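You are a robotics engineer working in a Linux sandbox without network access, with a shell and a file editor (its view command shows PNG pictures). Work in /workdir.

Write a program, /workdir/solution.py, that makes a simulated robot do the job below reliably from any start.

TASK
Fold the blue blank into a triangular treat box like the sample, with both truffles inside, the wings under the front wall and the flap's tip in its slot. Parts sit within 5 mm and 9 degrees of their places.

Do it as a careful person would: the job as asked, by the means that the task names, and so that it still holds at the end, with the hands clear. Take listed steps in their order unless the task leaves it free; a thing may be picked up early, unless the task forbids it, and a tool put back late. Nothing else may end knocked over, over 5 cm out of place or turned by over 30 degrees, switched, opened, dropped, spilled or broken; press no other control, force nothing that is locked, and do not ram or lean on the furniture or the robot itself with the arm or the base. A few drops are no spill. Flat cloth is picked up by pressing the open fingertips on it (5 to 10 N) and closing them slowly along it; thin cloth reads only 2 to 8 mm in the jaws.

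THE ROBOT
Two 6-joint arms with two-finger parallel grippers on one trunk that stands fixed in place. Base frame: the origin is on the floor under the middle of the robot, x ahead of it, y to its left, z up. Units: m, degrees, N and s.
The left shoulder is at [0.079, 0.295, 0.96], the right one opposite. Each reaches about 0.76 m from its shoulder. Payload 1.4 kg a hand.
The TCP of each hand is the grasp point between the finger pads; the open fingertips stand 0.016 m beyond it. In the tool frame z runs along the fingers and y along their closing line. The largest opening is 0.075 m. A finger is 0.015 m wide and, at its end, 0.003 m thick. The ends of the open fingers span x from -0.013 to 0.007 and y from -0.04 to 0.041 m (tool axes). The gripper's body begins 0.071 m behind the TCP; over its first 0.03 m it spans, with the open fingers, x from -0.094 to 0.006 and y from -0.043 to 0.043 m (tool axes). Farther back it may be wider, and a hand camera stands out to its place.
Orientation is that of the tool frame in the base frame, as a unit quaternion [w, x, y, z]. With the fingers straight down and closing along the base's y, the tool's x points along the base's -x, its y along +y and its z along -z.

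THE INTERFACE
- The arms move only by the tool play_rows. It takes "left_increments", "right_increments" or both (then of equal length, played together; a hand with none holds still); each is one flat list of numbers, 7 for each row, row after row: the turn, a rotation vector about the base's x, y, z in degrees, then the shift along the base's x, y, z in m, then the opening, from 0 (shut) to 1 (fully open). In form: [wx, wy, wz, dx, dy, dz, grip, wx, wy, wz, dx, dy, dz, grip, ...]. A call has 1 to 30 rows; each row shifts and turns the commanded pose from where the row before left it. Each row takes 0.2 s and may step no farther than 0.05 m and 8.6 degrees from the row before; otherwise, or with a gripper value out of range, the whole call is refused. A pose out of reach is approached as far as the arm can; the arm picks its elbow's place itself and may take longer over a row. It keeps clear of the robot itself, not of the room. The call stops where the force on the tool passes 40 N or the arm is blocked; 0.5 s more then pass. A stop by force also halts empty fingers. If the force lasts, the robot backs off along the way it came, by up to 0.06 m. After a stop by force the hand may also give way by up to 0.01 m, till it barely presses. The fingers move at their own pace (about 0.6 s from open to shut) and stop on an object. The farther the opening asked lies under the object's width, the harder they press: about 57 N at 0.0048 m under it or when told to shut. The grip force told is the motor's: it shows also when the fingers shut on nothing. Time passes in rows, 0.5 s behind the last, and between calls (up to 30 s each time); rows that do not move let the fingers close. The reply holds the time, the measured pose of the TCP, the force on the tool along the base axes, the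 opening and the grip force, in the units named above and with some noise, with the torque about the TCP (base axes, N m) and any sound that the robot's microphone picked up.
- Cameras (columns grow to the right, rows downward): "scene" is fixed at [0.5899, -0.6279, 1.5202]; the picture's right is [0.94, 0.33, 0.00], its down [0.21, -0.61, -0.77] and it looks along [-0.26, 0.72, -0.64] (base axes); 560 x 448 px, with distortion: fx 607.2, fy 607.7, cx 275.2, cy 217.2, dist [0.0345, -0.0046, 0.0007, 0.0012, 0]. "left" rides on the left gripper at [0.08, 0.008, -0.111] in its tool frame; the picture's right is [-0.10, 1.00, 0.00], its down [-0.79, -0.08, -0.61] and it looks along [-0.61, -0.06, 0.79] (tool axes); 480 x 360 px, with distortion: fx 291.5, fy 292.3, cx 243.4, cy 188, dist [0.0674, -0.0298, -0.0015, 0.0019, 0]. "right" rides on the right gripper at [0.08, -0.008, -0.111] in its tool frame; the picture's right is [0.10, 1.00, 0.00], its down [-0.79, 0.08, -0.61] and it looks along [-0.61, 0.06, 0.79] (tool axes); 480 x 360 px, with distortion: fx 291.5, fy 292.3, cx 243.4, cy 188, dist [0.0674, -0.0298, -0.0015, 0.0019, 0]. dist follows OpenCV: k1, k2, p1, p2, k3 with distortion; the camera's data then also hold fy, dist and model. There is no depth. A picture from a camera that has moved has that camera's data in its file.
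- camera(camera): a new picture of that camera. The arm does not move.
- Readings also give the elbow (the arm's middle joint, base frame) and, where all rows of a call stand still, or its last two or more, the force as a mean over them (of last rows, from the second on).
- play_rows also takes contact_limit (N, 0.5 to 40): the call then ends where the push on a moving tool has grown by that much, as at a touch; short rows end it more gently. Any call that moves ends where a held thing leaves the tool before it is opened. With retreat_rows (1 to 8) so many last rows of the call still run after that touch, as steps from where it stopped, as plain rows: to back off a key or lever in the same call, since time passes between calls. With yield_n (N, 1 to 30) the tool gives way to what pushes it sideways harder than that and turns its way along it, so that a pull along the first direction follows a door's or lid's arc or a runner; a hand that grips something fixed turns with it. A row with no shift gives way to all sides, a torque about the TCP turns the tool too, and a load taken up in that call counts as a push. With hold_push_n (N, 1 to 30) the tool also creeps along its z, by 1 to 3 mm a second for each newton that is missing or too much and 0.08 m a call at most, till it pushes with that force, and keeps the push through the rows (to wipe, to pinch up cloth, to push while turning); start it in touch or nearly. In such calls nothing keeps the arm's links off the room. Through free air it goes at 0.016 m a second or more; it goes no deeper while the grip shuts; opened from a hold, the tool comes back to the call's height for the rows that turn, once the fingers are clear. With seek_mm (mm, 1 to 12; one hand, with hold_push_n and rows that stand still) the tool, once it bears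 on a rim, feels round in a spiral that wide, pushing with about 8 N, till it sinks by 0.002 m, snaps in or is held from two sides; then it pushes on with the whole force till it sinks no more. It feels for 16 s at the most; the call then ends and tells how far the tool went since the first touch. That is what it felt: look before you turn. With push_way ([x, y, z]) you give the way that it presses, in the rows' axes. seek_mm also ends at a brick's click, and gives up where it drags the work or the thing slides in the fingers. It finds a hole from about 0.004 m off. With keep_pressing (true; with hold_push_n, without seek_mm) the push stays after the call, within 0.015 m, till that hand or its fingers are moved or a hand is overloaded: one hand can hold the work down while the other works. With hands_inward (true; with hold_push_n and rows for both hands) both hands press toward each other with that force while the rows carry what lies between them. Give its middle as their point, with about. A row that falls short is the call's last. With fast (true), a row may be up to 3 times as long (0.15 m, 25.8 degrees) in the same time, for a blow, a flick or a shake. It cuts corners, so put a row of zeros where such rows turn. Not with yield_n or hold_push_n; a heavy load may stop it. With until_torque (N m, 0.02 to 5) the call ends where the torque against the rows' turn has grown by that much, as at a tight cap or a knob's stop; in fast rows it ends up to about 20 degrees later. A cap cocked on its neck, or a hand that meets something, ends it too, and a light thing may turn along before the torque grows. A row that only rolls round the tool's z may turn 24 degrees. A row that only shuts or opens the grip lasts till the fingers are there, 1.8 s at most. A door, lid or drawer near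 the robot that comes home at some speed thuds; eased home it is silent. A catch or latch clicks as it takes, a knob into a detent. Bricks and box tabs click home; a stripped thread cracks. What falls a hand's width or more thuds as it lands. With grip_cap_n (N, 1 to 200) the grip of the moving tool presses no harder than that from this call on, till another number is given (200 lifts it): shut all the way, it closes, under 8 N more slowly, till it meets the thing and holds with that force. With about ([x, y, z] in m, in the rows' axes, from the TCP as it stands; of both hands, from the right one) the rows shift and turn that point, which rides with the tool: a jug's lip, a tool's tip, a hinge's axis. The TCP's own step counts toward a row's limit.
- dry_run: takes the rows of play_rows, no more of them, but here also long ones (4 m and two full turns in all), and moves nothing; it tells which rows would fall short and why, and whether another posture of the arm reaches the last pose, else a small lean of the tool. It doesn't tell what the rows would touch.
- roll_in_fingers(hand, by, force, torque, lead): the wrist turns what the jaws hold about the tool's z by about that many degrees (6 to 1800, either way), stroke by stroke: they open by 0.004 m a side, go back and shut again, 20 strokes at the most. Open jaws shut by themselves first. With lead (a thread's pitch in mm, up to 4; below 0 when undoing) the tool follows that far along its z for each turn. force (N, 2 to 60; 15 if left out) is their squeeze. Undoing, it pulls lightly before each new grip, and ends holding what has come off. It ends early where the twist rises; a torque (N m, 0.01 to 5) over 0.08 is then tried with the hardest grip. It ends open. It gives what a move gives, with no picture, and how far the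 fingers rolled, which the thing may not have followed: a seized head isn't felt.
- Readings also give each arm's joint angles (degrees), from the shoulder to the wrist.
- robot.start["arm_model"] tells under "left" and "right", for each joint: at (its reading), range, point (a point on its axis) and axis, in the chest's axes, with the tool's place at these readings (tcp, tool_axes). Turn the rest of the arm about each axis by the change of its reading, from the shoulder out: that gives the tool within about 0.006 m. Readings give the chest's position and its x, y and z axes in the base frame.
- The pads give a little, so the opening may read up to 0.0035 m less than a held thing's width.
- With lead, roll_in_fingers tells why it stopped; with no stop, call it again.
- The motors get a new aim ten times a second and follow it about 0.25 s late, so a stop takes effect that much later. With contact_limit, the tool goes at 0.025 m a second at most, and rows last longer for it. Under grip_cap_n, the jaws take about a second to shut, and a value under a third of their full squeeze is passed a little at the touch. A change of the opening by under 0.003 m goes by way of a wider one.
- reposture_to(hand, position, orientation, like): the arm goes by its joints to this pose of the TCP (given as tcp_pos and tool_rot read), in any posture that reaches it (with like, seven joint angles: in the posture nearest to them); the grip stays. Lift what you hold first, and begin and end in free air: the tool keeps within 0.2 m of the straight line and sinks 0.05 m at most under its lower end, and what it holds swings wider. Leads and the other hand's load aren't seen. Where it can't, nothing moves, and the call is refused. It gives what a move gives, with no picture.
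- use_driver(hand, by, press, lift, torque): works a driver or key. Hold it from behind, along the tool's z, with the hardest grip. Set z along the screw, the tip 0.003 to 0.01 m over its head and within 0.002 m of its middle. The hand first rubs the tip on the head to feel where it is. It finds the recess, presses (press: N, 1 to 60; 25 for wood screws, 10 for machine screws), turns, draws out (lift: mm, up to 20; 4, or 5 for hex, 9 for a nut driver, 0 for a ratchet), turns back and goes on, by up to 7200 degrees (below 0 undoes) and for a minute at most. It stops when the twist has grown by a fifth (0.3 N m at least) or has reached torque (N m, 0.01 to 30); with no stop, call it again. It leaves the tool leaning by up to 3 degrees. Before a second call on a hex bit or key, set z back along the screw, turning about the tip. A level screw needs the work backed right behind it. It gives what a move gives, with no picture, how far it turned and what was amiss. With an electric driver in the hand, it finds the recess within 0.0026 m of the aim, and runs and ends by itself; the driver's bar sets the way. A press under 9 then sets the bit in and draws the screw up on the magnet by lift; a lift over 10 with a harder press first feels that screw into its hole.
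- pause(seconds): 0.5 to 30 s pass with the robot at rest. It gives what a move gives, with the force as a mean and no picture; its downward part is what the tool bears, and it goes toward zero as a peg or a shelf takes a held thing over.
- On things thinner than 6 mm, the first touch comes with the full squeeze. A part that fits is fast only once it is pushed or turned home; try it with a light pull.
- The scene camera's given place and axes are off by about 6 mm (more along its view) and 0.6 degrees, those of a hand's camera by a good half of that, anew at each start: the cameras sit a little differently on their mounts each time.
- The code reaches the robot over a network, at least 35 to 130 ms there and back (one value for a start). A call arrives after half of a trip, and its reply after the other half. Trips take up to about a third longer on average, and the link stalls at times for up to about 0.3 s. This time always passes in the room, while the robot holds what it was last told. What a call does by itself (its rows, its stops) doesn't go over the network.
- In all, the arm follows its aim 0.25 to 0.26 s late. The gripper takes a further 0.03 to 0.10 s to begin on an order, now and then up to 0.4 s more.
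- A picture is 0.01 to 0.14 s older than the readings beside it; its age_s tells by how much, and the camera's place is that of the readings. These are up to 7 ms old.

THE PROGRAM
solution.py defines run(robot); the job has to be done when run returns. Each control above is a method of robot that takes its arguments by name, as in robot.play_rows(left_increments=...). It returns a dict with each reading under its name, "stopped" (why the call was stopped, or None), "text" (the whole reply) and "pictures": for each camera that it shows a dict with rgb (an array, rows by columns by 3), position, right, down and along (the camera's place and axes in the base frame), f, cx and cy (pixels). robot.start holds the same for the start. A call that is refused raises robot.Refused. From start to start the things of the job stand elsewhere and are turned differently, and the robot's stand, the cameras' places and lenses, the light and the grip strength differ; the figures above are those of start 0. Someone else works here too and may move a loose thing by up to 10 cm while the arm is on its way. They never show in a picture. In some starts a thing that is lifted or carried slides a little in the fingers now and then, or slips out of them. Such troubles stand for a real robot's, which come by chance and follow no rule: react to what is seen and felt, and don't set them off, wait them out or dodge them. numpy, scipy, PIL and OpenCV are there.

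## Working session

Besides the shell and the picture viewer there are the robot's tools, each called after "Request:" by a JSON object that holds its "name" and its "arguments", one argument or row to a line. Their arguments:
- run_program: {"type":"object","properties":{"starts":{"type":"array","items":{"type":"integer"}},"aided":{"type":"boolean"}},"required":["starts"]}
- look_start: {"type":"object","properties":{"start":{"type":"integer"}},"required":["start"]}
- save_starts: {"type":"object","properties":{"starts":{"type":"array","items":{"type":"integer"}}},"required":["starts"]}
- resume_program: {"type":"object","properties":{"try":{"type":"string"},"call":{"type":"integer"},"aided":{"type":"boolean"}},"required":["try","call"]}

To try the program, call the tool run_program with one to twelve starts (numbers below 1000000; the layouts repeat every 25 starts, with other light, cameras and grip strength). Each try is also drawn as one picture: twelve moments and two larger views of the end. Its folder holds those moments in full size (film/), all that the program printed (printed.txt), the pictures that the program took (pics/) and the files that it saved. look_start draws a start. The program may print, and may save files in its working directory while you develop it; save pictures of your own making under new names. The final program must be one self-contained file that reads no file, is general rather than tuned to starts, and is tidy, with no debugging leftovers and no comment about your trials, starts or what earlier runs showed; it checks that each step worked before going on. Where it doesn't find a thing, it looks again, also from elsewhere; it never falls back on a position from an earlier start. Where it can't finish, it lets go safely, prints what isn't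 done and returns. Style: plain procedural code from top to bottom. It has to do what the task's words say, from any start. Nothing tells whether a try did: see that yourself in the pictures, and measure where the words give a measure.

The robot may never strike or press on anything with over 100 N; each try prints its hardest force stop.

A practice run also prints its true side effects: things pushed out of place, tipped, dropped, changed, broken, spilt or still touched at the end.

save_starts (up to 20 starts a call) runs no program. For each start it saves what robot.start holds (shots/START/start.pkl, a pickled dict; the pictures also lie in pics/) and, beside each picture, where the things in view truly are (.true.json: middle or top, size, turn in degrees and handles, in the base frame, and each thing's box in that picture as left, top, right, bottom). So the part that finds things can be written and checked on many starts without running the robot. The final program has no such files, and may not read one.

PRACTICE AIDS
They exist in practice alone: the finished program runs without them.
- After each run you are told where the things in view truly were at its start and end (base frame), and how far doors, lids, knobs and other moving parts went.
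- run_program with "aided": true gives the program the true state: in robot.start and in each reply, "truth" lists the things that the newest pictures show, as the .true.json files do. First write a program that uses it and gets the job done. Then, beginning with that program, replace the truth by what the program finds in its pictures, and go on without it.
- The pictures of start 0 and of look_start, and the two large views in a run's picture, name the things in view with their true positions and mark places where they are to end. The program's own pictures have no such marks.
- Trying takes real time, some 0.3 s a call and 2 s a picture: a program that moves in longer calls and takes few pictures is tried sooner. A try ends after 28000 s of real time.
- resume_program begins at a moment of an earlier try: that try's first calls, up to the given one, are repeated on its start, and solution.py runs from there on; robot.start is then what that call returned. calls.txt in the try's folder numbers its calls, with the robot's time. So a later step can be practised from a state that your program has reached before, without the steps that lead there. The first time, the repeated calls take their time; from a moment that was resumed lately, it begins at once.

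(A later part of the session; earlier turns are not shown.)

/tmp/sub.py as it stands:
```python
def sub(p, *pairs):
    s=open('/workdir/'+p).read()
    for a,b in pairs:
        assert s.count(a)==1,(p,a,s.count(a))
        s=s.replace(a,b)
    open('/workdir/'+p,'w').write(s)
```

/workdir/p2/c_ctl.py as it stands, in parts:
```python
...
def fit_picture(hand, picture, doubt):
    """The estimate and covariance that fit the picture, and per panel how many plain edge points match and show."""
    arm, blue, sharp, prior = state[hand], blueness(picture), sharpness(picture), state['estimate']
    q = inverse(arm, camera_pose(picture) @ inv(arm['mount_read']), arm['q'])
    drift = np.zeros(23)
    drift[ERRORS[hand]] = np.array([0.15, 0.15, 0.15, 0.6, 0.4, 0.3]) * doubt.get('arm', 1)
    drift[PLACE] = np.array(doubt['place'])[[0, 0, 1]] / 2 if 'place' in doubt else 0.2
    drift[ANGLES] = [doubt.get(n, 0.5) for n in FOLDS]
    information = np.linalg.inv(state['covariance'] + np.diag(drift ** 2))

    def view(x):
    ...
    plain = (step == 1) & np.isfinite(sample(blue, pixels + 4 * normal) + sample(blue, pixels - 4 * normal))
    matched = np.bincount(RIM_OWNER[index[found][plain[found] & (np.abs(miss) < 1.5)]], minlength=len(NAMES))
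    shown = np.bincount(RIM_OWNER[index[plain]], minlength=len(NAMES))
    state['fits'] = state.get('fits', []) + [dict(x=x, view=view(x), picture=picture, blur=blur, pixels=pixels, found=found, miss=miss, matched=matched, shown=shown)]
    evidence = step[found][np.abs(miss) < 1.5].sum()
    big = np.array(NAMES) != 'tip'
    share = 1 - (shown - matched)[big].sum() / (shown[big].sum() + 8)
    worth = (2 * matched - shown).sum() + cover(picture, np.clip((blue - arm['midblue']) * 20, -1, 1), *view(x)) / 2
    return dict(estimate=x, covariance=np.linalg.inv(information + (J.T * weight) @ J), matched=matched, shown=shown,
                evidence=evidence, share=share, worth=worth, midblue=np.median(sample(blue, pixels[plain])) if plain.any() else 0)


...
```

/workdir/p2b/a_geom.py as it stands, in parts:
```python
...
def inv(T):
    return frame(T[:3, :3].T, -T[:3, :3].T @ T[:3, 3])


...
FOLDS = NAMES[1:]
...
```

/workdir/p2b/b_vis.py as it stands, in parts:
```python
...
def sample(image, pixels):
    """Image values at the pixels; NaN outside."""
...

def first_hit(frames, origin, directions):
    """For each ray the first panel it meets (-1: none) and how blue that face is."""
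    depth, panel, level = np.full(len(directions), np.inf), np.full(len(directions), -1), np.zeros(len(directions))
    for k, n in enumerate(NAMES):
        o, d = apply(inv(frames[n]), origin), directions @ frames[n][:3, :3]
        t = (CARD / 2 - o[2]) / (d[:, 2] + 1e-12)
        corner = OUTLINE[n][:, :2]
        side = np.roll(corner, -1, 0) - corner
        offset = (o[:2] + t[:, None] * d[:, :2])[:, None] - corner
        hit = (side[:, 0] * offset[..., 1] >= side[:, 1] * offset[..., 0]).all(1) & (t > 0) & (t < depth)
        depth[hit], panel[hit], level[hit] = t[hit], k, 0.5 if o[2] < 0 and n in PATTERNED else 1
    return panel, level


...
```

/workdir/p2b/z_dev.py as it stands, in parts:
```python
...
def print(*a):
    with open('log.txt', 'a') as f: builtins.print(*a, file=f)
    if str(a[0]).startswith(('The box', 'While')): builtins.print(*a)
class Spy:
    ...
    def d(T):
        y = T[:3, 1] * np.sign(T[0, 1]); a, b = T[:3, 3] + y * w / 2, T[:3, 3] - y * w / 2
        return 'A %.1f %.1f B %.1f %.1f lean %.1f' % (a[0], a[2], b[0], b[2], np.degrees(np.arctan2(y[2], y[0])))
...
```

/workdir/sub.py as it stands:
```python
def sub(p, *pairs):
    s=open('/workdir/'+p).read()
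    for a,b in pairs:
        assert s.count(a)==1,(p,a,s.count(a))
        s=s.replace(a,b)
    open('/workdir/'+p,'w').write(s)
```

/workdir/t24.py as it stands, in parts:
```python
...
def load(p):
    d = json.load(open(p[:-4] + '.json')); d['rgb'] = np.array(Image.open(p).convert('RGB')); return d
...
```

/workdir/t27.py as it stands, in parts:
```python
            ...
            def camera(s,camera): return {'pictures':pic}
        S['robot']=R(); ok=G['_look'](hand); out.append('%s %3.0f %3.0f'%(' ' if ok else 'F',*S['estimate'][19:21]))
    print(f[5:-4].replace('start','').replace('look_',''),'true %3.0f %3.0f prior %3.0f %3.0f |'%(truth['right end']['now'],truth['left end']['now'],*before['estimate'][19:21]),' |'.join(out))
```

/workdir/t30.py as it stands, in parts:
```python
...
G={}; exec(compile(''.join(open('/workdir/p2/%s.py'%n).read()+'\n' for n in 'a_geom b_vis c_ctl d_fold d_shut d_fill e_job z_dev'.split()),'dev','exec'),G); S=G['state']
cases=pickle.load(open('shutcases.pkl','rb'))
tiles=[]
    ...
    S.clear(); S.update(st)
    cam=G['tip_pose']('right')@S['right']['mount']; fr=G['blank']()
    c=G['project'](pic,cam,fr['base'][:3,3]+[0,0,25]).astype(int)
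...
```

```bash
cd /workdir && cat evalfit2.py cmp.py; grep -n midblue p2/*.py
```

```text
# evalfit2.py dir mode every runs... : refit saved looks; mode plain | kick
import sys,glob,gzip,pickle,time,numpy as np,cv2,zlib
cv2.setNumThreads(1)
d,mode,every=sys.argv[1:4]
G={}; exec(compile(''.join(open('/workdir/%s/%s.py'%(d,n)).read()+'\n' for n in 'a_geom b_vis c_ctl d_fold d_shut d_fill e_job z_dev'.split()),'dev','exec'),G); S=G['state']; FOLDS=G['FOLDS']
files=sorted(f for r in sys.argv[4:] for f in glob.glob('runs/%s_*/look_*.pkl'%r))[::int(every)]
res={}; t0=time.time()
for f in files:
    hand,before,pic,truth=pickle.load(gzip.open(f)); S.clear(); S.update(before)
    if not truth or not S[hand]['seen']: continue
    S[hand].setdefault('midblue',0.015); S[hand].setdefault('sag',np.zeros(6)); S[hand].setdefault('force',0)
    rng=np.random.default_rng(zlib.crc32(f.encode())); kicked=None
    if mode=='kick':
        S['estimate']=S['estimate'].copy()
        if rng.random()<.5: S['estimate'][12:15]+=rng.normal(0,4,3)
        else:
            kicked=rng.choice(['front','back','left end','right end','left wing','right wing']); k=G['SLOT_OF'][kicked]
            S['estimate'][k]+=rng.uniform(10,25)*(rng.choice([-1,1]) if S['estimate'][k]>25 else 1)
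    class R:
        def camera(s,camera): return {'pictures':pic}
    S['robot']=R(); ok=G['_look'](hand); fits=S.pop('fits',[]); fit=[x for x in fits if x['x'] is S['estimate']]
    res[f]=dict(ok=ok,n=len(fits),kicked=kicked,err={k:G['angle_of'](k)-truth[k]['now'] for k in FOLDS if k in truth},m=(fit[0]['matched'].sum(),fit[0]['shown'].sum()) if fit else None,place=S['estimate'][12:15].copy())
pickle.dump(res,open('ev_%s_%s.pkl'%(d,mode),'wb'))
print(d,mode,len(res),'looks %.2fs each'%((time.time()-t0)/len(res)),'fits %.2f'%np.mean([r['n'] for r in res.values()]),'fail',sum(not r['ok'] for r in res.values()),'share<.9:',sum(r['m'][0]<.9*r['m'][1] for r in res.values() if r['m']),
  ' '.join('%s:%d'%(G['short'](k),sum(abs(r['err'].get(k,0))>(9 if k=='tip' or 'wing' in k else 5) for r in res.values() if r['ok'])) for k in FOLDS))
import pickle,sys,collections,numpy as np
A,B=(pickle.load(open('ev_%s_%s.pkl'%(d,sys.argv[3]),'rb')) for d in sys.argv[1:3])
def bad(r): return {k:round(e) for k,e in r['err'].items() if abs(e)>(9 if k=='tip' or 'wing' in k else 5)} if r['ok'] else 'fail'
w=[f for f in A if f in B and len(bad(B[f]))>len(bad(A[f]))]; b=[f for f in A if f in B and len(bad(B[f]))<len(bad(A[f]))]
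print('better',len(b),'worse',len(w))
for f in w: print(f[5:-4],B[f]['kicked'],bad(A[f]),A[f]['m'],bad(B[f]),B[f]['m'])
for R in (A,B):
    c=collections.Counter(); n=collections.Counter()
    for r in R.values(): n[r['kicked']]+=1; c[r['kicked']]+= bool(r['kicked'] in bad(r) if r['kicked'] and r['ok'] else (not r['ok'] or r['m'][0]<.9*r['m'][1]))
    print({str(k):'%d/%d'%(c[k],n[k]) for k in n})
p2/c_ctl.py:47:                   opening=FULL_OPENING, seen=False, midblue=0.015)
p2/c_ctl.py:411:    worth = (2 * matched - shown).sum() + cover(picture, np.clip((blue - arm['midblue']) * 20, -1, 1), *view(x)) / 2
p2/c_ctl.py:413:                evidence=evidence, share=share, worth=worth, midblue=np.median(sample(blue, pixels[plain])) if plain.any() else 0)
p2/c_ctl.py:440:    arm.update(seen=True, midblue=0.7 * arm['midblue'] + 0.3 * fit['midblue'])
```

```bash
cd /workdir && python3 - <<'EOF'
from sub import sub
sub('p2/c_ctl.py',("""    return dict(estimate=x, covariance=np.linalg.inv(information + (J.T * weight) @ J), matched=matched, shown=shown,
                evidence=evidence, share=share, worth=worth, midblue=np.median(sample(blue, pixels[plain])) if plain.any() else 0)
""","""    midblue = np.median(sample(blue, pixels[plain & found])) if matched.sum() > 20 else arm['midblue']
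    return dict(estimate=x, covariance=np.linalg.inv(information + (J.T * weight) @ J), matched=matched, shown=shown,
                evidence=evidence, share=share, worth=worth, midblue=midblue)
"""))
EOF
cat > t33.py <<'EOF'
import sys,glob,gzip,pickle,time,copy,numpy as np,cv2
cv2.setNumThreads(1)
G={}; exec(compile(''.join(open('/workdir/p2/%s.py'%(n)).read()+'\n' for n in 'a_geom b_vis c_ctl d_fold d_shut d_fill e_job z_dev'.split()),'dev','exec'),G); S=G['state']; FOLDS=G['FOLDS']
mids={}
for run in sorted(glob.glob('runs/%s_*'%sys.argv[1])):
    mid={'left':0.015,'right':0.015}; multi=0
    for f in sorted(glob.glob(run+'/look_*.pkl')):
        hand,before,pic,truth=pickle.load(gzip.open(f))
        class R:
            def camera(s,camera): return {'pictures':pic}
        res=[]
        for m in (mid[hand],np.nan,0.015):
            S.clear(); S.update(copy.deepcopy(before)); S[hand]['midblue']=m; S['robot']=R(); S['fits']=[]
            ok=G['_look'](hand)
            if not res: mid[hand]=S[hand]['midblue']; mids[f]=mid[hand]
            res.append((ok,S['estimate'].copy(),{G['short'](k):round(G['angle_of'](k)-truth[k]['now']) for k in FOLDS if k in truth and abs(G['angle_of'](k)-truth[k]['now'])>4}))
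            if len(S['fits'])<2: break
        multi+=len(res)>1
        if any(np.abs(r[1]-res[0][1]).max()>2 for r in res): print('  ',f[5:-4],hand,'run',res[0][2],'off',res[1][2],'const',res[2][2],np.round(res[1][1][12:15]-res[0][1][12:15]),flush=True)
    print(run,multi,{h:round(float(v),3) for h,v in mid.items()},flush=True)
pickle.dump(mids,open('mids_%s.pkl'%sys.argv[1],'wb'))
EOF
export OMP_NUM_THREADS=1 OPENBLAS_NUM_THREADS=1
(timeout 560 python3 t33.py 098 > t33a.txt 2>&1 &) ; timeout 560 python3 t33.py 096 > t33b.txt 2>&1; sleep 5; cat t33a.txt t33b.txt
```

```text
runs/098_start138 3 {'left': -0.002, 'right': 0.006}
runs/098_start139 1 {'left': 0.021, 'right': 0.014}
runs/098_start140 5 {'left': 0.029, 'right': 0.012}
runs/098_start141 3 {'left': 0.027, 'right': 0.039}
runs/098_start142 6 {'left': 0.006, 'right': 0.018}
runs/098_start143 2 {'left': 0.007, 'right': 0.008}
   098_start144/look_451 right run {} off {} const {} [ 2.  2. -0.]
runs/098_start144 3 {'left': -0.008, 'right': 0.002}
runs/098_start145 7 {'left': -0.019, 'right': -0.009}
   098_start146/look_597 right run {'tip': -33} off {} const {'tip': -33} [ 0.  0. -0.]
runs/098_start146 3 {'left': 0.023, 'right': 0.062}
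runs/096_start126 2 {'left': 0.038, 'right': 0.021}
runs/096_start128 4 {'left': 0.02, 'right': 0.028}
runs/096_start129 2 {'left': -0.024, 'right': -0.026}
runs/096_start130 2 {'left': -0.006, 'right': 0.016}
runs/096_start131 4 {'left': -0.016, 'right': -0.005}
runs/096_start133 6 {'left': 0.022, 'right': 0.04}
runs/096_start134 3 {'left': 0.023, 'right': 0.005}
runs/096_start135 4 {'left': 0.008, 'right': 0.017}
runs/096_start136 2 {'left': -0.006, 'right': -0.0}
runs/096_start137 2 {'left': 0.014, 'right': 0.011}
```

```bash
cd /workdir && cat > t31.py <<'EOF'
import sys,pickle,time,glob,gzip,numpy as np,cv2
G={}; exec(compile(''.join(open('/workdir/p2/%s.py'%n).read()+'\n' for n in 'a_geom b_vis c_ctl d_fold d_shut d_fill e_job z_dev'.split()),'dev','exec'),G); S=G['state']
cases=pickle.load(open('shutcases.pkl','rb'))
mids={**pickle.load(open('mids_096.pkl','rb')),**pickle.load(open('mids_098.pkl','rb'))}
def cover(picture, tint, camera, frames, cell):
    rows, columns = (v.ravel() for v in np.mgrid[cell//2:tint.shape[0]:cell, cell//2:tint.shape[1]:cell])
    level = G['first_hit'](frames, camera[:3, 3], G['rays'](picture, camera, np.c_[columns, rows]))[1]
    seen = np.nan_to_num(tint[rows, columns])
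    return seen[level == 1].sum() + np.maximum(seen[level == 0.5], 0).sum()
for f,ok,st,pic,r,l in cases:
    if '098_start140/look_551' in f or '098_start140/look_578' in f: continue
    S.clear(); S.update(st)
    cam=G['tip_pose']('right')@S['right']['mount']
    t=time.time(); out=[]
    fit=S['estimate'][19:21].copy()
    blue=G['blueness'](pic)
    table=np.nanmedian(blue)
    for mid in (mids.get(f,0.018 if '142' in f else 0.015),table+0.1,table+0.13):
      tint=np.clip((blue-mid)*20,-1,1)
      S['estimate'][19:21]=92
      for name in ('right end','left end'):
        sc=[]
        for a in range(92,59,-2):
            G['expect'](name,a,3); sc.append((cover(pic,tint,cam,G['blank'](),3),a))
        G['expect'](name,max(sc)[1],3); out.append('%3d(%3.0f)'%(max(sc)[1],max(sc)[0]-sc[0][0]))
      out.append('%6.3f |'%mid)
    if min(r,l)<89 or any(int(o[:3])<88 for o in out if '(' in o): print(f[5:-4].replace('start','').replace('look_',''),'true %3.0f %3.0f fit %3.0f %3.0f |'%(r,l,*fit),' '.join(out))
EOF
python3 t31.py
```

```text
091_102/033 true  72  74 fit  74  74 |  74( 66)  76( 78)  0.015 |  74( 67)  74( 78)  0.012 |  74( 53)  76( 68)  0.042 |
091_102/055 true  88  85 fit  93  85 |  92(  0)  86( 19)  0.015 |  92(  0)  86( 19)  0.012 |  92(  0)  86( 14)  0.042 |
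093_113/624 true  78  94 fit  80  90 |  78( 92)  92(  0)  0.015 |  80( 77)  92(  0) -0.008 |  78( 89)  92(  0)  0.022 |
093_113/637 true  78  94 fit  79  93 |  78( 78)  92(  0)  0.015 |  80( 67)  92(  0) -0.008 |  78( 75)  92(  0)  0.022 |
093_113/666 true  78  94 fit  79  90 |  78( 83)  92(  0)  0.015 |  78( 70)  92(  0) -0.008 |  78( 81)  92(  0)  0.022 |
093_113/679 true  78  94 fit  79  90 |  78( 61)  92(  0)  0.015 |  78( 52)  92(  0) -0.008 |  78( 60)  92(  0)  0.022 |
094_113/550 true  75  94 fit  76  93 |  84( 23)  92(  0)  0.015 |  84( 24)  92(  0) -0.009 |  84( 22)  92(  0)  0.021 |
094_113/573 true  75  94 fit  76  90 |  84( 18)  92(  0)  0.015 |  82( 22)  92(  0) -0.008 |  84( 17)  92(  0)  0.022 |
094_113/602 true  88  94 fit  93  93 |  92(  0)  92(  0)  0.015 |  92(  0)  92(  0) -0.008 |  92(  0)  92(  0)  0.022 |
100_142/503 true  79  85 fit  78  93 |  80( 42)  88(  6)  0.018 |  80( 40)  88(  5)  0.022 |  82( 27)  88(  1)  0.052 |
100_142/532 true  86  87 fit  85  93 |  86( 10)  88(  9)  0.018 |  86(  9)  88(  8)  0.022 |  92(  0)  88(  1)  0.052 |
101_142/499 true  76  76 fit  93  93 |  74( 36)  82( 38)  0.018 |  74( 26)  82( 35)  0.022 |  92(  0)  84( 29)  0.052 |
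```

```bash
cd /workdir && cat > t34.py <<'EOF'
import sys,glob,gzip,pickle,copy,numpy as np,cv2
cv2.setNumThreads(1)
G={}; exec(compile(''.join(open('/workdir/p2/%s.py'%n).read()+'\n' for n in 'a_geom b_vis c_ctl d_fold d_shut d_fill e_job z_dev'.split()),'dev','exec'),G); S=G['state']
mids={**pickle.load(open('mids_096.pkl','rb')),**pickle.load(open('mids_098.pkl','rb'))}
def cover(picture, tint, camera, frames, cell):
    rows, columns = (v.ravel() for v in np.mgrid[cell//2:tint.shape[0]:cell, cell//2:tint.shape[1]:cell])
    level = G['first_hit'](frames, camera[:3, 3], G['rays'](picture, camera, np.c_[columns, rows]))[1]
    seen = np.nan_to_num(tint[rows, columns])
    return seen[level == 1].sum() + np.maximum(seen[level == 0.5], 0).sum()
for f,*_ in pickle.load(open('shutcases.pkl','rb')):
    if '098_start140/look_551' in f or '098_start140/look_578' in f: continue
    hand,before,pic,truth=pickle.load(gzip.open(f))
    S.clear(); S.update(copy.deepcopy(before)); S['right']['midblue']=mids.get(f,0.015)
    class R:
        def camera(s,camera): return {'pictures':pic}
    S['robot']=R(); out=[]
    for name in ('right end','left end'): G['expect'](name,92,3)
    for k in range(2):
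        ok=G['_look'](hand); out.append('%s %3.0f %3.0f'%(' ' if ok else 'F',*S['estimate'][19:21]))
        cam=G['tip_pose']('right')@S['right']['mount']
        tint=np.clip((G['blueness'](pic['right'])-S['right']['midblue'])*20,-1,1)
        for name in ('right end','left end'):
            sc=[]
            for a in range(92,59,-2):
                G['expect'](name,a,3); sc.append((cover(pic['right'],tint,cam,G['blank'](),3),a))
            G['expect'](name,max(sc)[1],6 if max(sc)[1]<90 else 3)
        out.append('area %3.0f %3.0f'%tuple(S['estimate'][19:21]))
    r,l=truth['right end']['now'],truth['left end']['now']
    if min(r,l)<89 or min(float(x) for o in out for x in o.split()[-2:])<88 or any(o[0]=='F' for o in out): print(f[5:-4].replace('start','').replace('look_',''),'true %3.0f %3.0f |'%(r,l),' |'.join(out))
EOF
python3 t34.py
```

```text
091_102/033 true  72  74 |    92  92 |area  72  78 |   74  74 |area  74  74
091_102/055 true  88  85 |    92  92 |area  92  86 |   92  85 |area  92  86
093_113/624 true  78  94 |    92  92 |area  78  92 |   80  92 |area  76  92
093_113/637 true  78  94 |    92  92 |area  78  92 |   79  92 |area  78  92
093_113/666 true  78  94 |    92  92 |area  78  92 |   79  92 |area  78  92
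093_113/679 true  78  94 |    92  92 |area  78  92 |   79  92 |area  78  92
094_113/550 true  75  94 |    92  92 |area  84  92 |   76  92 |area  84  92
094_113/573 true  75  94 |    92  92 |area  84  92 |   76  92 |area  84  92
094_113/602 true  88  94 |    92  92 |area  92  92 |   92  92 |area  92  92
100_142/503 true  79  85 |    92  92 |area  76  92 |   78  92 |area  80  88
100_142/532 true  86  87 |    92  92 |area  86  88 |   85  90 |area  86  88
101_142/499 true  76  76 |    92  92 |area  74  82 |   76  77 |area  76  78
```

```bash
cd /workdir && cat p2/d_fold.py
```

```text
# ---------------------------------------------------------------- creasing, with the left hand
# The fingers close across the crease: the inner one is on the parent's side, the outer one
# beyond the panel. Lean is their turn about the crease, tilt their slant along it.

TILTS = (8, 12, 16, 20, 25, 30, 35, 40)
JAW_STEP = 3.5  # smaller changes of the opening go by way of a wider one
LENGTH = {'front': 68, 'back': 73, 'flap': 44.5, 'tip': 9.1, 'left end': 58.4, 'right end': 58.4}


def outward(H):
    """+1 if the frame's y points away from the left shoulder, else -1."""
    return 1 if H[:2, 1] @ (H[:2, 3] - state['left']['point'][0][:2]) > 0 else -1


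def fingers(H, x, y, z, lean, tilt, side):
    """The pose with the middle of the fingertips at x, y, z in a crease's frame."""
    return H @ shift(x, y, z) @ turn_y(-lean) @ turn_z(90 * side) @ turn_y(-tilt) @ DOWN


def astride(name, inner, y, lean, opening, tilt, lift=0):
    """The pose with the inner fingertip at x = inner on the parent, pressed flat on the table."""
    H = blank()['base'] @ CREASE[name]
    x, z = inner + opening / 2 * cos(lean), lift + 0.04 * tilt + opening / 2 * sin(lean)
    return fingers(H, x, y, z, lean, tilt, outward(H))


def view_of(hand, point, height, lean=0):
    """A pose at that height which has the point in the free part of the hand camera's picture."""
    def pose(tilt):
        far = (height / cos(lean) - 32 * sin(tilt)) / (cos(tilt) - 0.35 * sin(tilt))
        return (shift(*point) @ turn_z(heading(hand, point)[0] + lean) @ turn_x(lean) @ turn_y(-tilt) @ DOWN
                @ shift(0.35 * far - 32, 0, -far))
    return pose(choose(hand, lambda tilt: [pose(tilt)], range(8, 50, 4), 'a view'))


def survey(hand='left', opening=FULL_OPENING):
    """Look at the whole blank from above; if need be from other sides too, searching ever wider."""
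    for higher, lean, *wider in ((0, 0, 60, 25), (25, 20, 130, 50), (90, 0, 130, 180), (90, -20, 200, 180), (150, 0, 0, 0)):
        travel(hand, view_of(hand, blank()['base'][:3, 3], free_height() + higher, lean), opening)
        if look(hand):
            return
        may_have_moved(*wider)
    raise Trouble('the blank is not to be seen')


def back_off(hand, distance=30):
    pose = tip_pose(hand, 'aim')
    move(hand, *[eased(hand, pose @ shift(z=-d)) for d in (distance / 2, distance)], still=1)


def aim(hand, pose, opening, height=None):
    """Go to a pose near the blank and look from there; pose() follows the estimate."""
    for _ in range(3):
        travel(hand, eased(hand, pose()), opening, height)
        if not look(hand):
            break
        if np.linalg.norm(gap(tip_pose(hand), pose())[:3]) < 20:
            return
    raise Trouble('the blank is not where it was')


def pushed(spot, way, angle):
    """How the flat blank moves in its own frame when its edge is pushed at spot until it has turned by angle."""
    middle, gyration = np.array([0, 11]), 75
    lever = (spot[0] - middle[0]) * sin(way) - (spot[1] - middle[1]) * cos(way)
    pivot = shift(*(middle + gyration ** 2 / lever * np.array([-sin(way), cos(way)])))
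    return pivot @ turn_z(np.sign(lever) * angle) @ inv(pivot)


def place_of(T):
    return np.array([*T[:2, 3], np.degrees(np.arctan2(T[1, 0], T[0, 0]))])


def push_flat(cost):
    """Push an edge of the flat blank along the table with a finger's inner face, to the place of least cost."""
    edges = [((50, -90), 180), ((38, -103), 90), ((50, 95), 180), ((25, 134.2), -137)]
    edges += [((86, -37.8), 120), ((84, 14), -120)] if max(map(angle_of, ENDS)) < 4 else []
    edges += [((-x, y), 180 - way) for (x, y), way in edges]
    edges = [((x, y), way) for (x, y), way in edges
             if apply(blank()['base'], (x - 10 * cos(way), y - 10 * sin(way), 0))[0] > state['home'][0] - 85]
    pushes = sorted(((spot, way, angle) for spot, way in edges for angle in (10, 20, 32)),
                    key=lambda push: cost(place_of(blank()['base'] @ pushed(*push))))

    def poses(option):
        (spot, way, angle), lean, tilt = option
        edge = shift(*spot) @ turn_z(way + 180)
        side = outward(blank()['base'] @ pushed(spot, way, angle / 2) @ edge)
        stops = [(0, 10, 35), (0, 10, 0)] + [(a, -12 * (a > 0), 0) for a in np.linspace(0, angle, 5)]
        return [fingers(blank()['base'] @ pushed(spot, way, a) @ edge, x - 20 * cos(lean), 0, z + 20 * sin(lean),
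                        -lean, tilt, side) for a, x, z in stops]
    options = [(push, *slant) for push in pushes[:12] for slant in ((10, 10), (10, 25), (28, 10), (28, 25), (10, 40))]
    option = choose('left', poses, options, 'the blank')
    aim('left', lambda: poses(option)[0], 40)
    move('left', *poses(option)[1:], press=5, step=8)
    state['estimate'][PLACE] = way_to(place_of(blank()['base'] @ pushed(*option[0])))[-1]
    may_have_moved(20 + option[0][2] / 2, 8 + option[0][2] / 2)
    survey()


def lift(name):
    """First fold of a flat end: catch its point against the pinned crease and lean the hand over."""
    length, y = LENGTH[name], 5 * outward(crease(name))
    tilt = choose('left', lambda t: [astride(name, 0, y, lean, length, t) for lean in (0, 28, 56)], TILTS, 'the ' + name)
    opening = min(FULL_OPENING, length + 6)
    inner, lean = length + 2.5 - opening, -0.5
    aim('left', lambda: astride(name, inner, y, 0, opening, tilt, 35 + height_of(name)), opening)
    move('left', astride(name, inner, y, lean, opening, tilt, 6))
    settle('left')
    for _ in range(7):
        pressed = astride(name, inner, y, lean, opening, tilt)
        move('left', pressed, press=20, still=3)
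        uneven = state['left']['torque'] @ crease(name)[:3, 1] / (0.01 * opening) - 0.1
        st('down %.1f %.2f' % (lean, uneven), name=name)
        if abs(uneven) < 0.3:
            break
        lean -= np.clip(uneven * 0.75, -0.8, 0.8)
    for cap, still in ((5, 6), (9, 2)):
        try:
            grip('left', opening - 15, still, cap)
        except Slipped:
            move('left', pressed, press=20, cap=5)
        st('caught', name=name)
        if state['left']['width'] < opening - 2.5:
            break
    inner, poses = length - 0.5 - state['left']['width'], []
    for angle in np.arange(8, 57, 8):
        x, z = length * cos(angle) - min(inner, 0), length * sin(angle)
        poses.append(astride(name, inner, y, lean + np.degrees(np.arctan2(z, x)), np.hypot(x, z) - max(inner, 0), tilt))
    move('left', *poses, press=20, turn=8.4, still=0, cap=10)
    st('leaned', cam='left', name=name)
    regardless(lambda: move('left', poses[-1], opening=min(FULL_OPENING, state['left']['width'] + 10), still=1))
    back_off('left')
    expect(name, rest_angle(angle), 10)
    may_have_moved(8, 4)


def check_pinch(name):
    """Shut jaws with card between them read a little wider, or squeeze harder, than empty ones."""
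    arm = state['left']
    if arm['width'] > 3 or arm['width'] < 0.1 and arm['squeeze'] < 1.12 * arm['empty squeeze']:
        state['doubt'][name] = 20
        raise Trouble('the fingers missed the ' + name)


def slope_of(*names):
    return sum(angle_of(n) for n in names)


def at_tip(way, tilt, drop=0, spot=None):
    """The pose that pinches the tip near its crease, the fingers at this angle to the table."""
    H = crease('tip') @ turn_y(slope_of('back', 'flap')) @ shift(z=-drop)
    spot = way if spot is None else spot
    return fingers(H, 3.5 * cos(spot), 0, 3.5 * sin(spot), way - 90, tilt, outward(H))


def inspect_tip(expected):
    """Look at the tip nearly edge-on, where its angle shows best."""
    def pose(tilt):
        return at_tip(min(130, slope_of('back', 'flap') + expected + 22), tilt) @ shift(z=-35)
    tilt = choose('left', lambda t: [pose(t)], TILTS, 'the tip')
    state['doubt'].update(flap=8, back=6)
    expect('tip', expected, 20)
    aim('left', lambda: pose(tilt), 30)
    expect('tip', expected, 25)
    if not look('left'):
        raise Trouble('the tip is not to be seen')
    expect('tip', angle_of('tip'), 0.5)


def turn_tip(deepest, last, height):
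    """Pinch the tip, which stands off the table, turn it to the deepest slope at that height, and back to the last."""
    def around(tilt):
        return at_tip(first, tilt, spot=slope_of('back', 'flap', 'tip'))
    first, drop = max(42, slope_of('back', 'flap', 'tip')), crease('tip')[2, 3] - TABLE - height
    tilt = choose('left', lambda t: [around(t) @ shift(z=-20), around(t), at_tip(deepest, t, drop)], TILTS, 'the tip')
    aim('left', lambda: around(tilt) @ shift(z=-35), 30)
    move('left', around(tilt) @ shift(z=-12), opening=16, step=10)
    settle('left')
    look('left')
    move('left', around(tilt), step=5)
    settle('left')
    st('around', cam='left', name='tip')
    grip('left', 0)
    st('pinched', cam='left', name='tip')
    check_pinch('tip')
    there = [at_tip(first + (deepest - first) * t, tilt, drop * min(1, 1.5 * t)) for t in np.linspace(0.1, 1, 12)]
    back = [at_tip(deepest + (last - deepest) * t, tilt, drop * (1 - t)) for t in np.linspace(0.2, 1, 5)]
    move('left', *there, turn=8)
    st('rolled', cam='left', name='tip')
    move('left', *back, turn=8, still=1)
    grip('left', 10, still=2)
    back_off('left')
    may_have_moved(10, 5)


def held(name, depth, y, angle, tilt, side, place=None, lag=0):
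    """The pose that pinches a panel at this angle, depth from its crease; lag turns the hand on about the pinch."""
    moved = np.eye(4) if place is None else shift(place[0], place[1], TABLE) @ turn_z(place[2]) @ inv(blank()['base'])
    return fingers(moved @ crease(name), depth * cos(angle), y, depth * sin(angle), angle - 90 + lag, tilt, side)


def reach_for(name, length, y, angle, tilt, side):
    """The pose from which the fingers slide over a raised panel's edge."""
    return held(name, length, y, angle_of(name), tilt, side, lag=angle - angle_of(name)) @ shift(z=-8)


def pinch(name, length, y, tilt, side, angle, opening=24):
    """Take a raised panel by its edge, bringing it to the given angle; gives the depth of the pinch from the crease."""
    def approach():
        now = angle_of(name)
        slant, inset = angle - now, min(14, (length * sin(now) - 6) / sin(angle))
        along, aside = inset / cos(slant), inset * np.tan(np.radians(abs(slant)))
        return held(name, length - along, y, now, tilt, side, lag=slant), aside, along
    aim('left', lambda: approach()[0] @ shift(z=-45), 30)
    pose, spread, inset = approach()
    across = np.sign(angle - angle_of(name)) * np.sign(pose[:3, 1] @ crease(name)[:3, 0])
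    pose = pose @ shift(y=across * spread / 2)
    move('left', pose @ shift(z=-15), pose, opening=spread + opening, step=10)
    settle('left', 1.5)
    st('around', cam='left', name=name)
    if off_aim('left') > 6:
        raise Trouble('the fingers did not get around the ' + name)
    depth = length - inset
    steps = [held(name, depth, y, a, tilt, side, lag=angle - a) for a in np.linspace(angle_of(name), angle, 4)]
    move('left', *steps, opening=[spread + 3, max(spread / 2, 0), 0, 0], step=30, still=3)
    st('pinched', cam='left', name=name)
    check_pinch(name)
    return depth


def let_go(name, expected, spread):
    """Release a pinched panel, and see from straight behind its edge where it has sprung to."""
    grip('left', 14, still=2)
    back_off('left', 40)
    expect(name, expected, spread)
    may_have_moved(15, 8)
    look('left')


def fold(name, depths):
    """Pinch a lifted panel and bend it over; the table holds the base."""
    side, length, start = outward(crease(name)), LENGTH[name], max(52, angle_of(name))
    deepest, tilt = choose('left', lambda option: [reach_for(name, length, 0, start, option[1], side)] + [
        held(name, length - 14, 0, a, option[1], side) for a in (start, 90, option[0])],
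        [(deepest, tilt) for deepest in depths for tilt in TILTS], 'the ' + name)
    depth = pinch(name, length, 0, tilt, side, start, 14)
    move('left', *[held(name, depth, 0, a, tilt, side) for a in np.linspace(start, deepest, 14)], press=1, turn=8, still=3)
    st('folded', cam='left', name=name)
    move('left', *[held(name, depth, 0, a, tilt, side) for a in np.linspace(deepest, rest_angle(deepest), 10)], turn=8)
    let_go(name, rest_angle(deepest), 6)


def way_to(place, count=8):
    """Places of the blank from where it is to the given one."""
    now = state['estimate'][PLACE]
    return np.linspace(now, (*place[:2], now[2] + wrap(place[2] - now[2])), count)


def carry(place, ends=ENDS):
    """Pinch a standing end behind its wing and slide the blank toward a place, as far as the arm can in one grip."""
    def poses(option):
        share, angle, tilt, name, y, side = option
        return [reach_for(name, 46, y, angle_of(name), tilt, side)] + [
            held(name, 32, y, a, tilt, side, stop) for a, stop in zip([angle_of(name)] + [angle] * share, way_to(place, 7))]
    options = [(share, angle, tilt, name, 11 * back, side * back) for share in (6, 5, 4, 3) for angle in (100, 90, 110)
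               for tilt, side in ((0, 1), (12, 1), (25, -1), (35, -1)) for name, back in zip(ENDS, (-1, 1))
               if name in ends and angle_of(name) > 60]
    share, angle, tilt, name, y, side = choose('left', poses, options, 'the blank\'s next place')
    depth = pinch(name, 46, y, tilt, side, angle_of(name))
    stops = way_to(place, 13)[:2 * share + 1]
    move('left', *[held(name, depth, y, angle, tilt, side, stop) for stop in stops], turn=6, step=10)
    state['estimate'][PLACE] = stops[-1]
    let_go(name, min(angle, max(angle_of(name), 90)), 8)


def raise_wall(name):
    """Pinch the near end and tip the base over a long wall's crease; the table holds that wall."""
    def poses(option):
        deepest, turn, tilt, side = option
        place = state['estimate'][PLACE] + (0, 0, turn)
        H = panel_frames(place, np.zeros(len(FOLDS)))['base'] @ CREASE[name]
        turned = held('left end', 32, -11, 97, tilt, side, place)
        return [reach_for('left end', 46, -11, angle_of('left end'), tilt, side), held('left end', 32, -11, 97, tilt, side),
                *[H @ turn_y(a) @ inv(H) @ turned for a in np.linspace(0, deepest, 8)]]
    depths, grips = ((54,), ((12, -1), (17, -1))) if name == 'back' else ((66, 58), ((35, 1), (45, 1), (0, -1), (-10, -1)))
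    options = [(deepest, turn, *hold) for deepest in depths for hold in grips for turn in (0, 8, -8, 16, -16)]
    deepest, turn, tilt, side = option = choose('left', poses, options, 'the ' + name)
    pinch('left end', 46, -11, tilt, side, angle_of('left end'))
    path = poses(option)[1:]
    move('left', *path, turn=8)
    st('tipped %s' % (option,), cam='left')
    move('left', *path[:0:-1], turn=8)
    state['estimate'][PLACE] += (0, 0, turn)
    expect(name, rest_angle(deepest), 8)
    let_go('left end', 92, 8)
    state['doubt'][name] = 6


def on_wing(name, angle, end_angle):
    """The pose that pinches a wing, the fingers pointing down its crease, with the wing and its end at these angles."""
    end = PANELS[name][0]
    H = crease(end) @ turn_y(-end_angle) @ inv(CREASE[end]) @ CREASE[name]
    up = np.sign(H[2, 1])
    return H @ turn_y(-angle) @ shift(16, up * 9) @ turn_x(-90 * up) @ DOWN @ turn_y(6)


def fold_wing(name):
    """Pinch the wing of a standing end and roll it inward, pressing the blank on the table so that it stays.

    The end leans outward meanwhile, or the wing's corner would meet the base."""
    end = PANELS[name][0]

    def through(*keys):
        return [on_wing(name, *key) for a, b in zip(keys, keys[1:])
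                for key in np.linspace(a, b, 2 + int(np.hypot(*np.subtract(b, a)) / 8))[1:]]

    def there(deepest):
        now = angle_of(name), angle_of(end)
        return [on_wing(name, *now) @ shift(z=-22), on_wing(name, *now),
                *through(now, (max(now[0], 50), now[1]), (125, 73), (deepest, 73))]

    def back(deepest):
        return through((deepest, 73), (125, 75), (rest_angle(deepest) + 4, 100))
    deepest = choose('left', lambda d: there(d) + back(d), (158, 152, 146, 140), 'the ' + name)
    aim('left', lambda: there(deepest)[0] @ shift(z=-23), 24)
    path, way_back = there(deepest), back(deepest)
    move('left', *path[:2], opening=16, step=10)
    settle('left', 1.5)
    st('around %s' % (deepest,), cam='left', name=name)
    grip('left', 0)
    st('pinched', name=name)
    check_pinch(name)
    state['doubt'][name] = 40
    move('left', *path[1:], press=8, turn=8.4)
    st('rolled %d' % deepest, cam='left', name=name)
    expect(name, rest_angle(deepest), 20)
    move('left', *way_back, press=8, turn=8.4, still=0)
    move('left', way_back[-1], still=1)
    st('back', cam='left', name=name)
    state['doubt'][end] = 3
    let_go(name, rest_angle(deepest) - 4, 12)


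def scoop_path(name, deepest):
    """Where the inner finger pins the parent, the (lean, opening) of each row, and the angle reached."""
    length, first = LENGTH[name], angle_of(name)
    pinned = min(FULL_OPENING - 4 - length * cos(first), max(length + 3, 28))
    deepest = min(deepest, np.degrees(np.arccos(max(-1, (1 - pinned) / length))))
    keys = [(2, pinned + max(0, length * cos(first)) + 4)]
    for angle in np.arange(first + 10, 100, 10):
        x, z = pinned + length * cos(angle), length * sin(angle)
        lean = np.degrees(np.arctan2(z, x) - np.arcsin(length * sin(first) / np.hypot(x, z)))
        if first < 55 and angle - lean < 62:
            keys.append((lean, x * cos(lean) + z * sin(lean) - 2))
    touch, over = max(6, min(pinned, length) / 2), -1 if name == 'tip' else CARD / 2
    for x, z in ((0, min(12, length / 2)), (touch * cos(deepest), touch * sin(deepest) + over)):
        keys.append((np.degrees(np.arctan2(z, pinned + x)), np.hypot(z, pinned + x)))
    leans, openings = np.array(keys[::-1]).T
    steps = np.linspace(openings[-1], openings[0], 1 + max(2, int((openings[-1] - openings[0]) / JAW_STEP)))
    return pinned, list(zip(np.interp(steps, np.maximum.accumulate(openings), leans), steps)), deepest


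def scoop(name, y, deepest):
    """Pin the parent with one finger and sweep a raised panel over with the other."""
    def poses(tilt):
        pinned, rows, _ = scoop_path(name, deepest)
        return [astride(name, -pinned, y, *row, tilt) for row in (rows[0], max(rows))]
    tilt = choose('left', poses, TILTS, 'the ' + name)
    aim('left', lambda: shift(z=height_of(name) + 25) @ poses(tilt)[0], FULL_OPENING)
    pinned, rows, reached = scoop_path(name, deepest)
    path, openings = [astride(name, -pinned, y, *row, tilt) for row in rows], [row[1] for row in rows]
    move('left', shift(z=6) @ path[0], opening=openings[0], step=12)
    settle('left')
    move('left', path[0], press=10, still=1)
    st('pinned %.0f reach %.0f' % (pinned, reached), name=name)
    move('left', *path[1:], opening=openings[1:], press=10, turn=4, still=4, cap=6)
    st('scooped', cam='left', name=name)
    move('left', *path[-3::-2], path[0], opening=openings[-3::-2] + openings[:1], press=10, turn=8, still=1)
    move('left', eased('left', shift(z=max(height_of(name), LENGTH[name]) + 15) @ path[0]), still=0)
    expect(name, max(angle_of(name), rest_angle(reached)), 6)
    may_have_moved(6, 3)
```

```bash
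cd /workdir && cat p2/d_fill.py; cat mk2.sh sum.sh e25.py e43.py final.py
```

```text
# ---------------------------------------------------------------- the truffles, with the right hand

TRUFFLE = 25
MIDDLE = 10  # of a truffle, over what it lies on
DISH_FLOOR = 4


def clearance(pose, opening, points):
    """How far the nearest of the points is from the fingers and the gripper's body."""
    x, y, z = apply(inv(pose), points).T
    y = np.abs(y) - opening / 2
    fingers_gap = np.max([z, x - 2 - np.minimum(6, -0.3 * z), 0.81 * (0.73 * z - 7 - x), -y, 0.95 * (y - 3 + 0.33 * z)], 0)
    return np.minimum(fingers_gap, np.max([86 + z, np.abs(x) - 100, y + opening / 2 - 43], 0)).min()


def surface_of(truffles):
    ring = [(*polar(TRUFFLE / 2, angle), z) for angle in range(0, 360, 30) for z in (0, 8)]
    return np.reshape(truffles, (-1, 1, 3)) + ring


def around_truffle(middle, tilt, lean, roll, opening, floor):
    """The pose around a truffle, raised if the fingertips would come lower than floor, and by how much."""
    pose = upright('right', middle, 0) @ inv(DOWN) @ turn_x(lean) @ turn_y(-tilt) @ DOWN @ turn_z(roll) @ shift(2.5, 0, 5.5)
    ends = [(x, y * (opening / 2 + 3), 0) for x in (-7, 2) for y in (-1, 1)]
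    raised = max(0, TABLE + floor - apply(pose, ends)[:, 2].min())
    return shift(z=raised) @ pose, raised


def hand_turns(point):
    """Tilts, leans and rolls of the right hand, as upright as its reach allows."""
    least = choose('right', lambda tilt: [upright('right', point, tilt)], range(4, 50, 4), 'the truffle')
    return [(tilt, lean, roll) for tilt in (least, least + 5) for lean in (0, 12, -12) for roll in range(-105, 106, 15)]


def truffles_in_view(picture, floor):
    return gold_balls(picture, tip_pose('right') @ state['right']['mount'], floor + MIDDLE)


def is_inside(spot):
    """Whether a point, given in the blank's frame, is over the base."""
    return (np.abs(spot[:2]) < (48, 33)).all()


def loose_truffles(near, radius, floor=DISH_FLOOR):
    """The truffles that the right hand's camera shows outside the box and near a point, the nearest first."""
    seen = truffles_in_view(state['robot'].camera(camera='right')['pictures']['right'], floor)
    seen = [t for t in seen if not is_inside(apply(inv(blank()['base']), t)) and np.linalg.norm((t - near)[:2]) < radius]
    return sorted(seen, key=lambda t: np.linalg.norm(t - near))


def count_truffles():
    """Look into the box. A truffle that was put in and shows neither there nor beside it lies under a wing."""
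    survey('right', 0 if holds_truffle() else FULL_OPENING)
    seen = [apply(inv(blank()['base']), t) for t in truffles_in_view(state['right']['picture'], CARD)]
    seen = [t for t in seen if np.linalg.norm(t) < 125]
    hidden = sorted(state['inside'], key=lambda t: min([np.linalg.norm(t - other) for other in seen], default=0))[len(seen):]
    state['inside'] = [t for t in seen if is_inside(t)] + hidden
    print('   inside', state['inside'], len(hidden))


def find_truffle():
    """Look over the table to the right of the box, and then round it."""
    for offset in ((-25, -240), (-25, -140), (40, -300), (-25, -370), (0, -40), (80, -160), (0, 100)):
        spot = np.array([*(state['home'] + offset), TABLE])
        travel('right', view_of('right', spot, free_height()), FULL_OPENING)
        found = loose_truffles(spot, 130)
        if found:
            return found
    raise Trouble('no truffle is to be seen')


def pick_truffle():
    """Take a truffle gently, from where the camera last shows it; one that has strayed, after feeling what it lies on."""
    def around(turn):
        return around_truffle(truffle, *turn, opening, floor + 2.5)

    def worth(turn):
        pose, raised = around(turn)
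        return min(7, clearance(pose, opening, obstacles)) - 2 * raised - abs(turn[2]) / 60
    opening, floor = TRUFFLE + 14, DISH_FLOOR
    truffle, *others = found = find_truffle()
    untouched = state.setdefault('untouched', found)
    state['untouched'] = [t for t in untouched if np.linalg.norm(t - truffle) > 20]
    obstacles = np.vstack([rim_points(blank()), *surface_of(others)])
    turn = choose('right', lambda t: [around(t)[0]], sorted(hand_turns(truffle), key=worth)[::-1], 'the truffle')
    travel('right', shift(z=50) @ around(turn)[0], opening)
    for height in (24, 0) if len(untouched) > len(state['untouched']) else (24, -12, 0):
        seen = loose_truffles(truffle, 20, floor)
        print('   truffle', truffle, seen, turn, floor, [np.array(t['centre']) * 1000 for n, t in DEV['truth'].items() if n.startswith('gold')])
        if not seen:
            raise Trouble('the truffle is not where it was')
        truffle = seen[0]
        pose = around(turn)[0]
        move('right', shift(z=24) @ pose, shift(z=height) @ pose, step=10 if height >= 0 else 4)
        if height < 0:
            floor += tip_pose('right')[2, 3] - pose[2, 3] + 3
            st('felt', 'right')
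            move('right', shift(z=24) @ pose, step=10)
        settle('right', 1.5)
    st('around', 'right', cam='right')
    state['taken from'] = pose
    grip('right', 0, still=8)
    st('gripped', 'right', cam='right')
    move('right', shift(z=30) @ pose, step=10)
    if not holds_truffle():
        raise Trouble('the truffle is not in the fingers')


def holds_truffle():
    return state['right']['opening'] == 0 and abs(state['right']['width'] - TRUFFLE + 3) < 6


def way_into_box():
    """The choice of spot and hand turn, and the function that gives the poses from above the box down to that spot."""
    def poses(option):
        (u, v), turn = option
        return [around_truffle(apply(base(), (u * share, v, MIDDLE + 2 + z)), *turn, opening, 3)[0]
                for share, z in ((0.3, 50), (0.5, 25), (1, 0))]

    def worth(option):
        path = poses(option)
        middles = [apply(pose, (-2.5, 0, -5.5)) for pose in path]
        room = [clearance(pose, opening, obstacles) for pose in path]
        room += [np.linalg.norm(obstacles - middle, axis=1).min() - TRUFFLE / 2 + 3 for middle in middles]
        room += [np.linalg.norm(other[:2] - option[0]) - TRUFFLE + 6 for other in state['inside']]
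        return min(8, *room) - (middles[-1][2] - TABLE) / 2

    def base():
        return panel_frames(state['estimate'][PLACE], ())['base']
    opening, obstacles = TRUFFLE + 6, np.vstack([rim_points(blank()), *apply(base(), surface_of(state['inside']))])
    options = [((u, v), turn) for turn in hand_turns(base()[:3, 3]) for u in (-21, -15, -10, 15, 21) for v in (-8, -2)]
    option = choose('right', poses, sorted(options, key=worth)[::-1], 'the box')
    print('   into', option, worth(option))
    return lambda: poses(option)


def fill():
    """Bring one more truffle into the box."""
    poses = way_into_box()
    if not holds_truffle():
        pick_truffle()
    aim('right', lambda: shift(z=30) @ poses()[0], 0, 80)
    move('right', *poses()[:2], step=12)
    settle('right', 1.5)
    if not holds_truffle():
        raise Trouble('the truffle has slipped out')
    st('over', 'right', cam='right')
    regardless(lambda: move('right', poses()[2], step=8))
    state['inside'].append(apply(inv(blank()['base']) @ poses()[2], (-2.5, 0, -5.5)))
    st('down', 'right', cam='right')
    grip('right', TRUFFLE + 7.5)
    st('released', 'right', cam='right')
    move('right', *poses()[1::-1], step=12, still=0)
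    may_have_moved(12, 8)
    may_have_bent('front', *ENDS)


#!/bin/bash
cd /workdir; cat p2/a_geom.py p2/b_vis.py p2/c_ctl.py p2/d_fold.py p2/d_shut.py p2/d_fill.py p2/e_job.py p2/z_dev.py $1 > solution.py; python3 -m py_compile solution.py
#!/bin/bash
./digest.sh $1 | grep -v '^L[lr] ' | grep -v -E '^ inside|heard: click|^The box is shut|^@' | sed -E 's/ @.*//'; for d in runs/$1_*; do echo "$(basename $d) F$(grep -c False $d/log.txt) W$(grep -c 'around 1[45][0-9] [0-9]' $d/log.txt) P$(grep -c holds $d/log.txt) C$(grep -c 'click' $d/log.txt) $(grep CHECKP $d/log.txt | awk '{printf "%s ", $3}') $(grep '^   inside' $d/log.txt | tail -1 | sed 's/array//g; s/ //g')"; done

RESUME = ('098_start142', 'filled')
def fold_box():
    state['presses'] = 3
    inspect_box()
    insist('shutting the box', lambda: max(105 - angle_of('back'), 85 - min(map(angle_of, ENDS))), shut_box, 8, 4, inspect_box)
    print('The box tip outside', state['tip outside'])
_ws = wall_stages
def wall_stages():
    s = _ws()
    if not DEV.get('once'): DEV['once'] = 1; s[-1, 0] = 108; s[-2, 0] = 92
    return s
import re
text = '\n\n'.join(open('/workdir/p2/%s.py' % n).read() for n in 'a_geom b_vis c_ctl d_fold d_shut d_fill e_job'.split())
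lines = [l for l in text.split('\n') if not re.match(r"\s+(st\(|checkpoint\(|state\['fits'\]|print\('   )", l)]
text = re.sub(r'\n{4,}', '\n\n\n', '\n'.join(l.rstrip() for l in lines)).rstrip() + '\n'
open('/workdir/solution.py', 'w').write(text)
```

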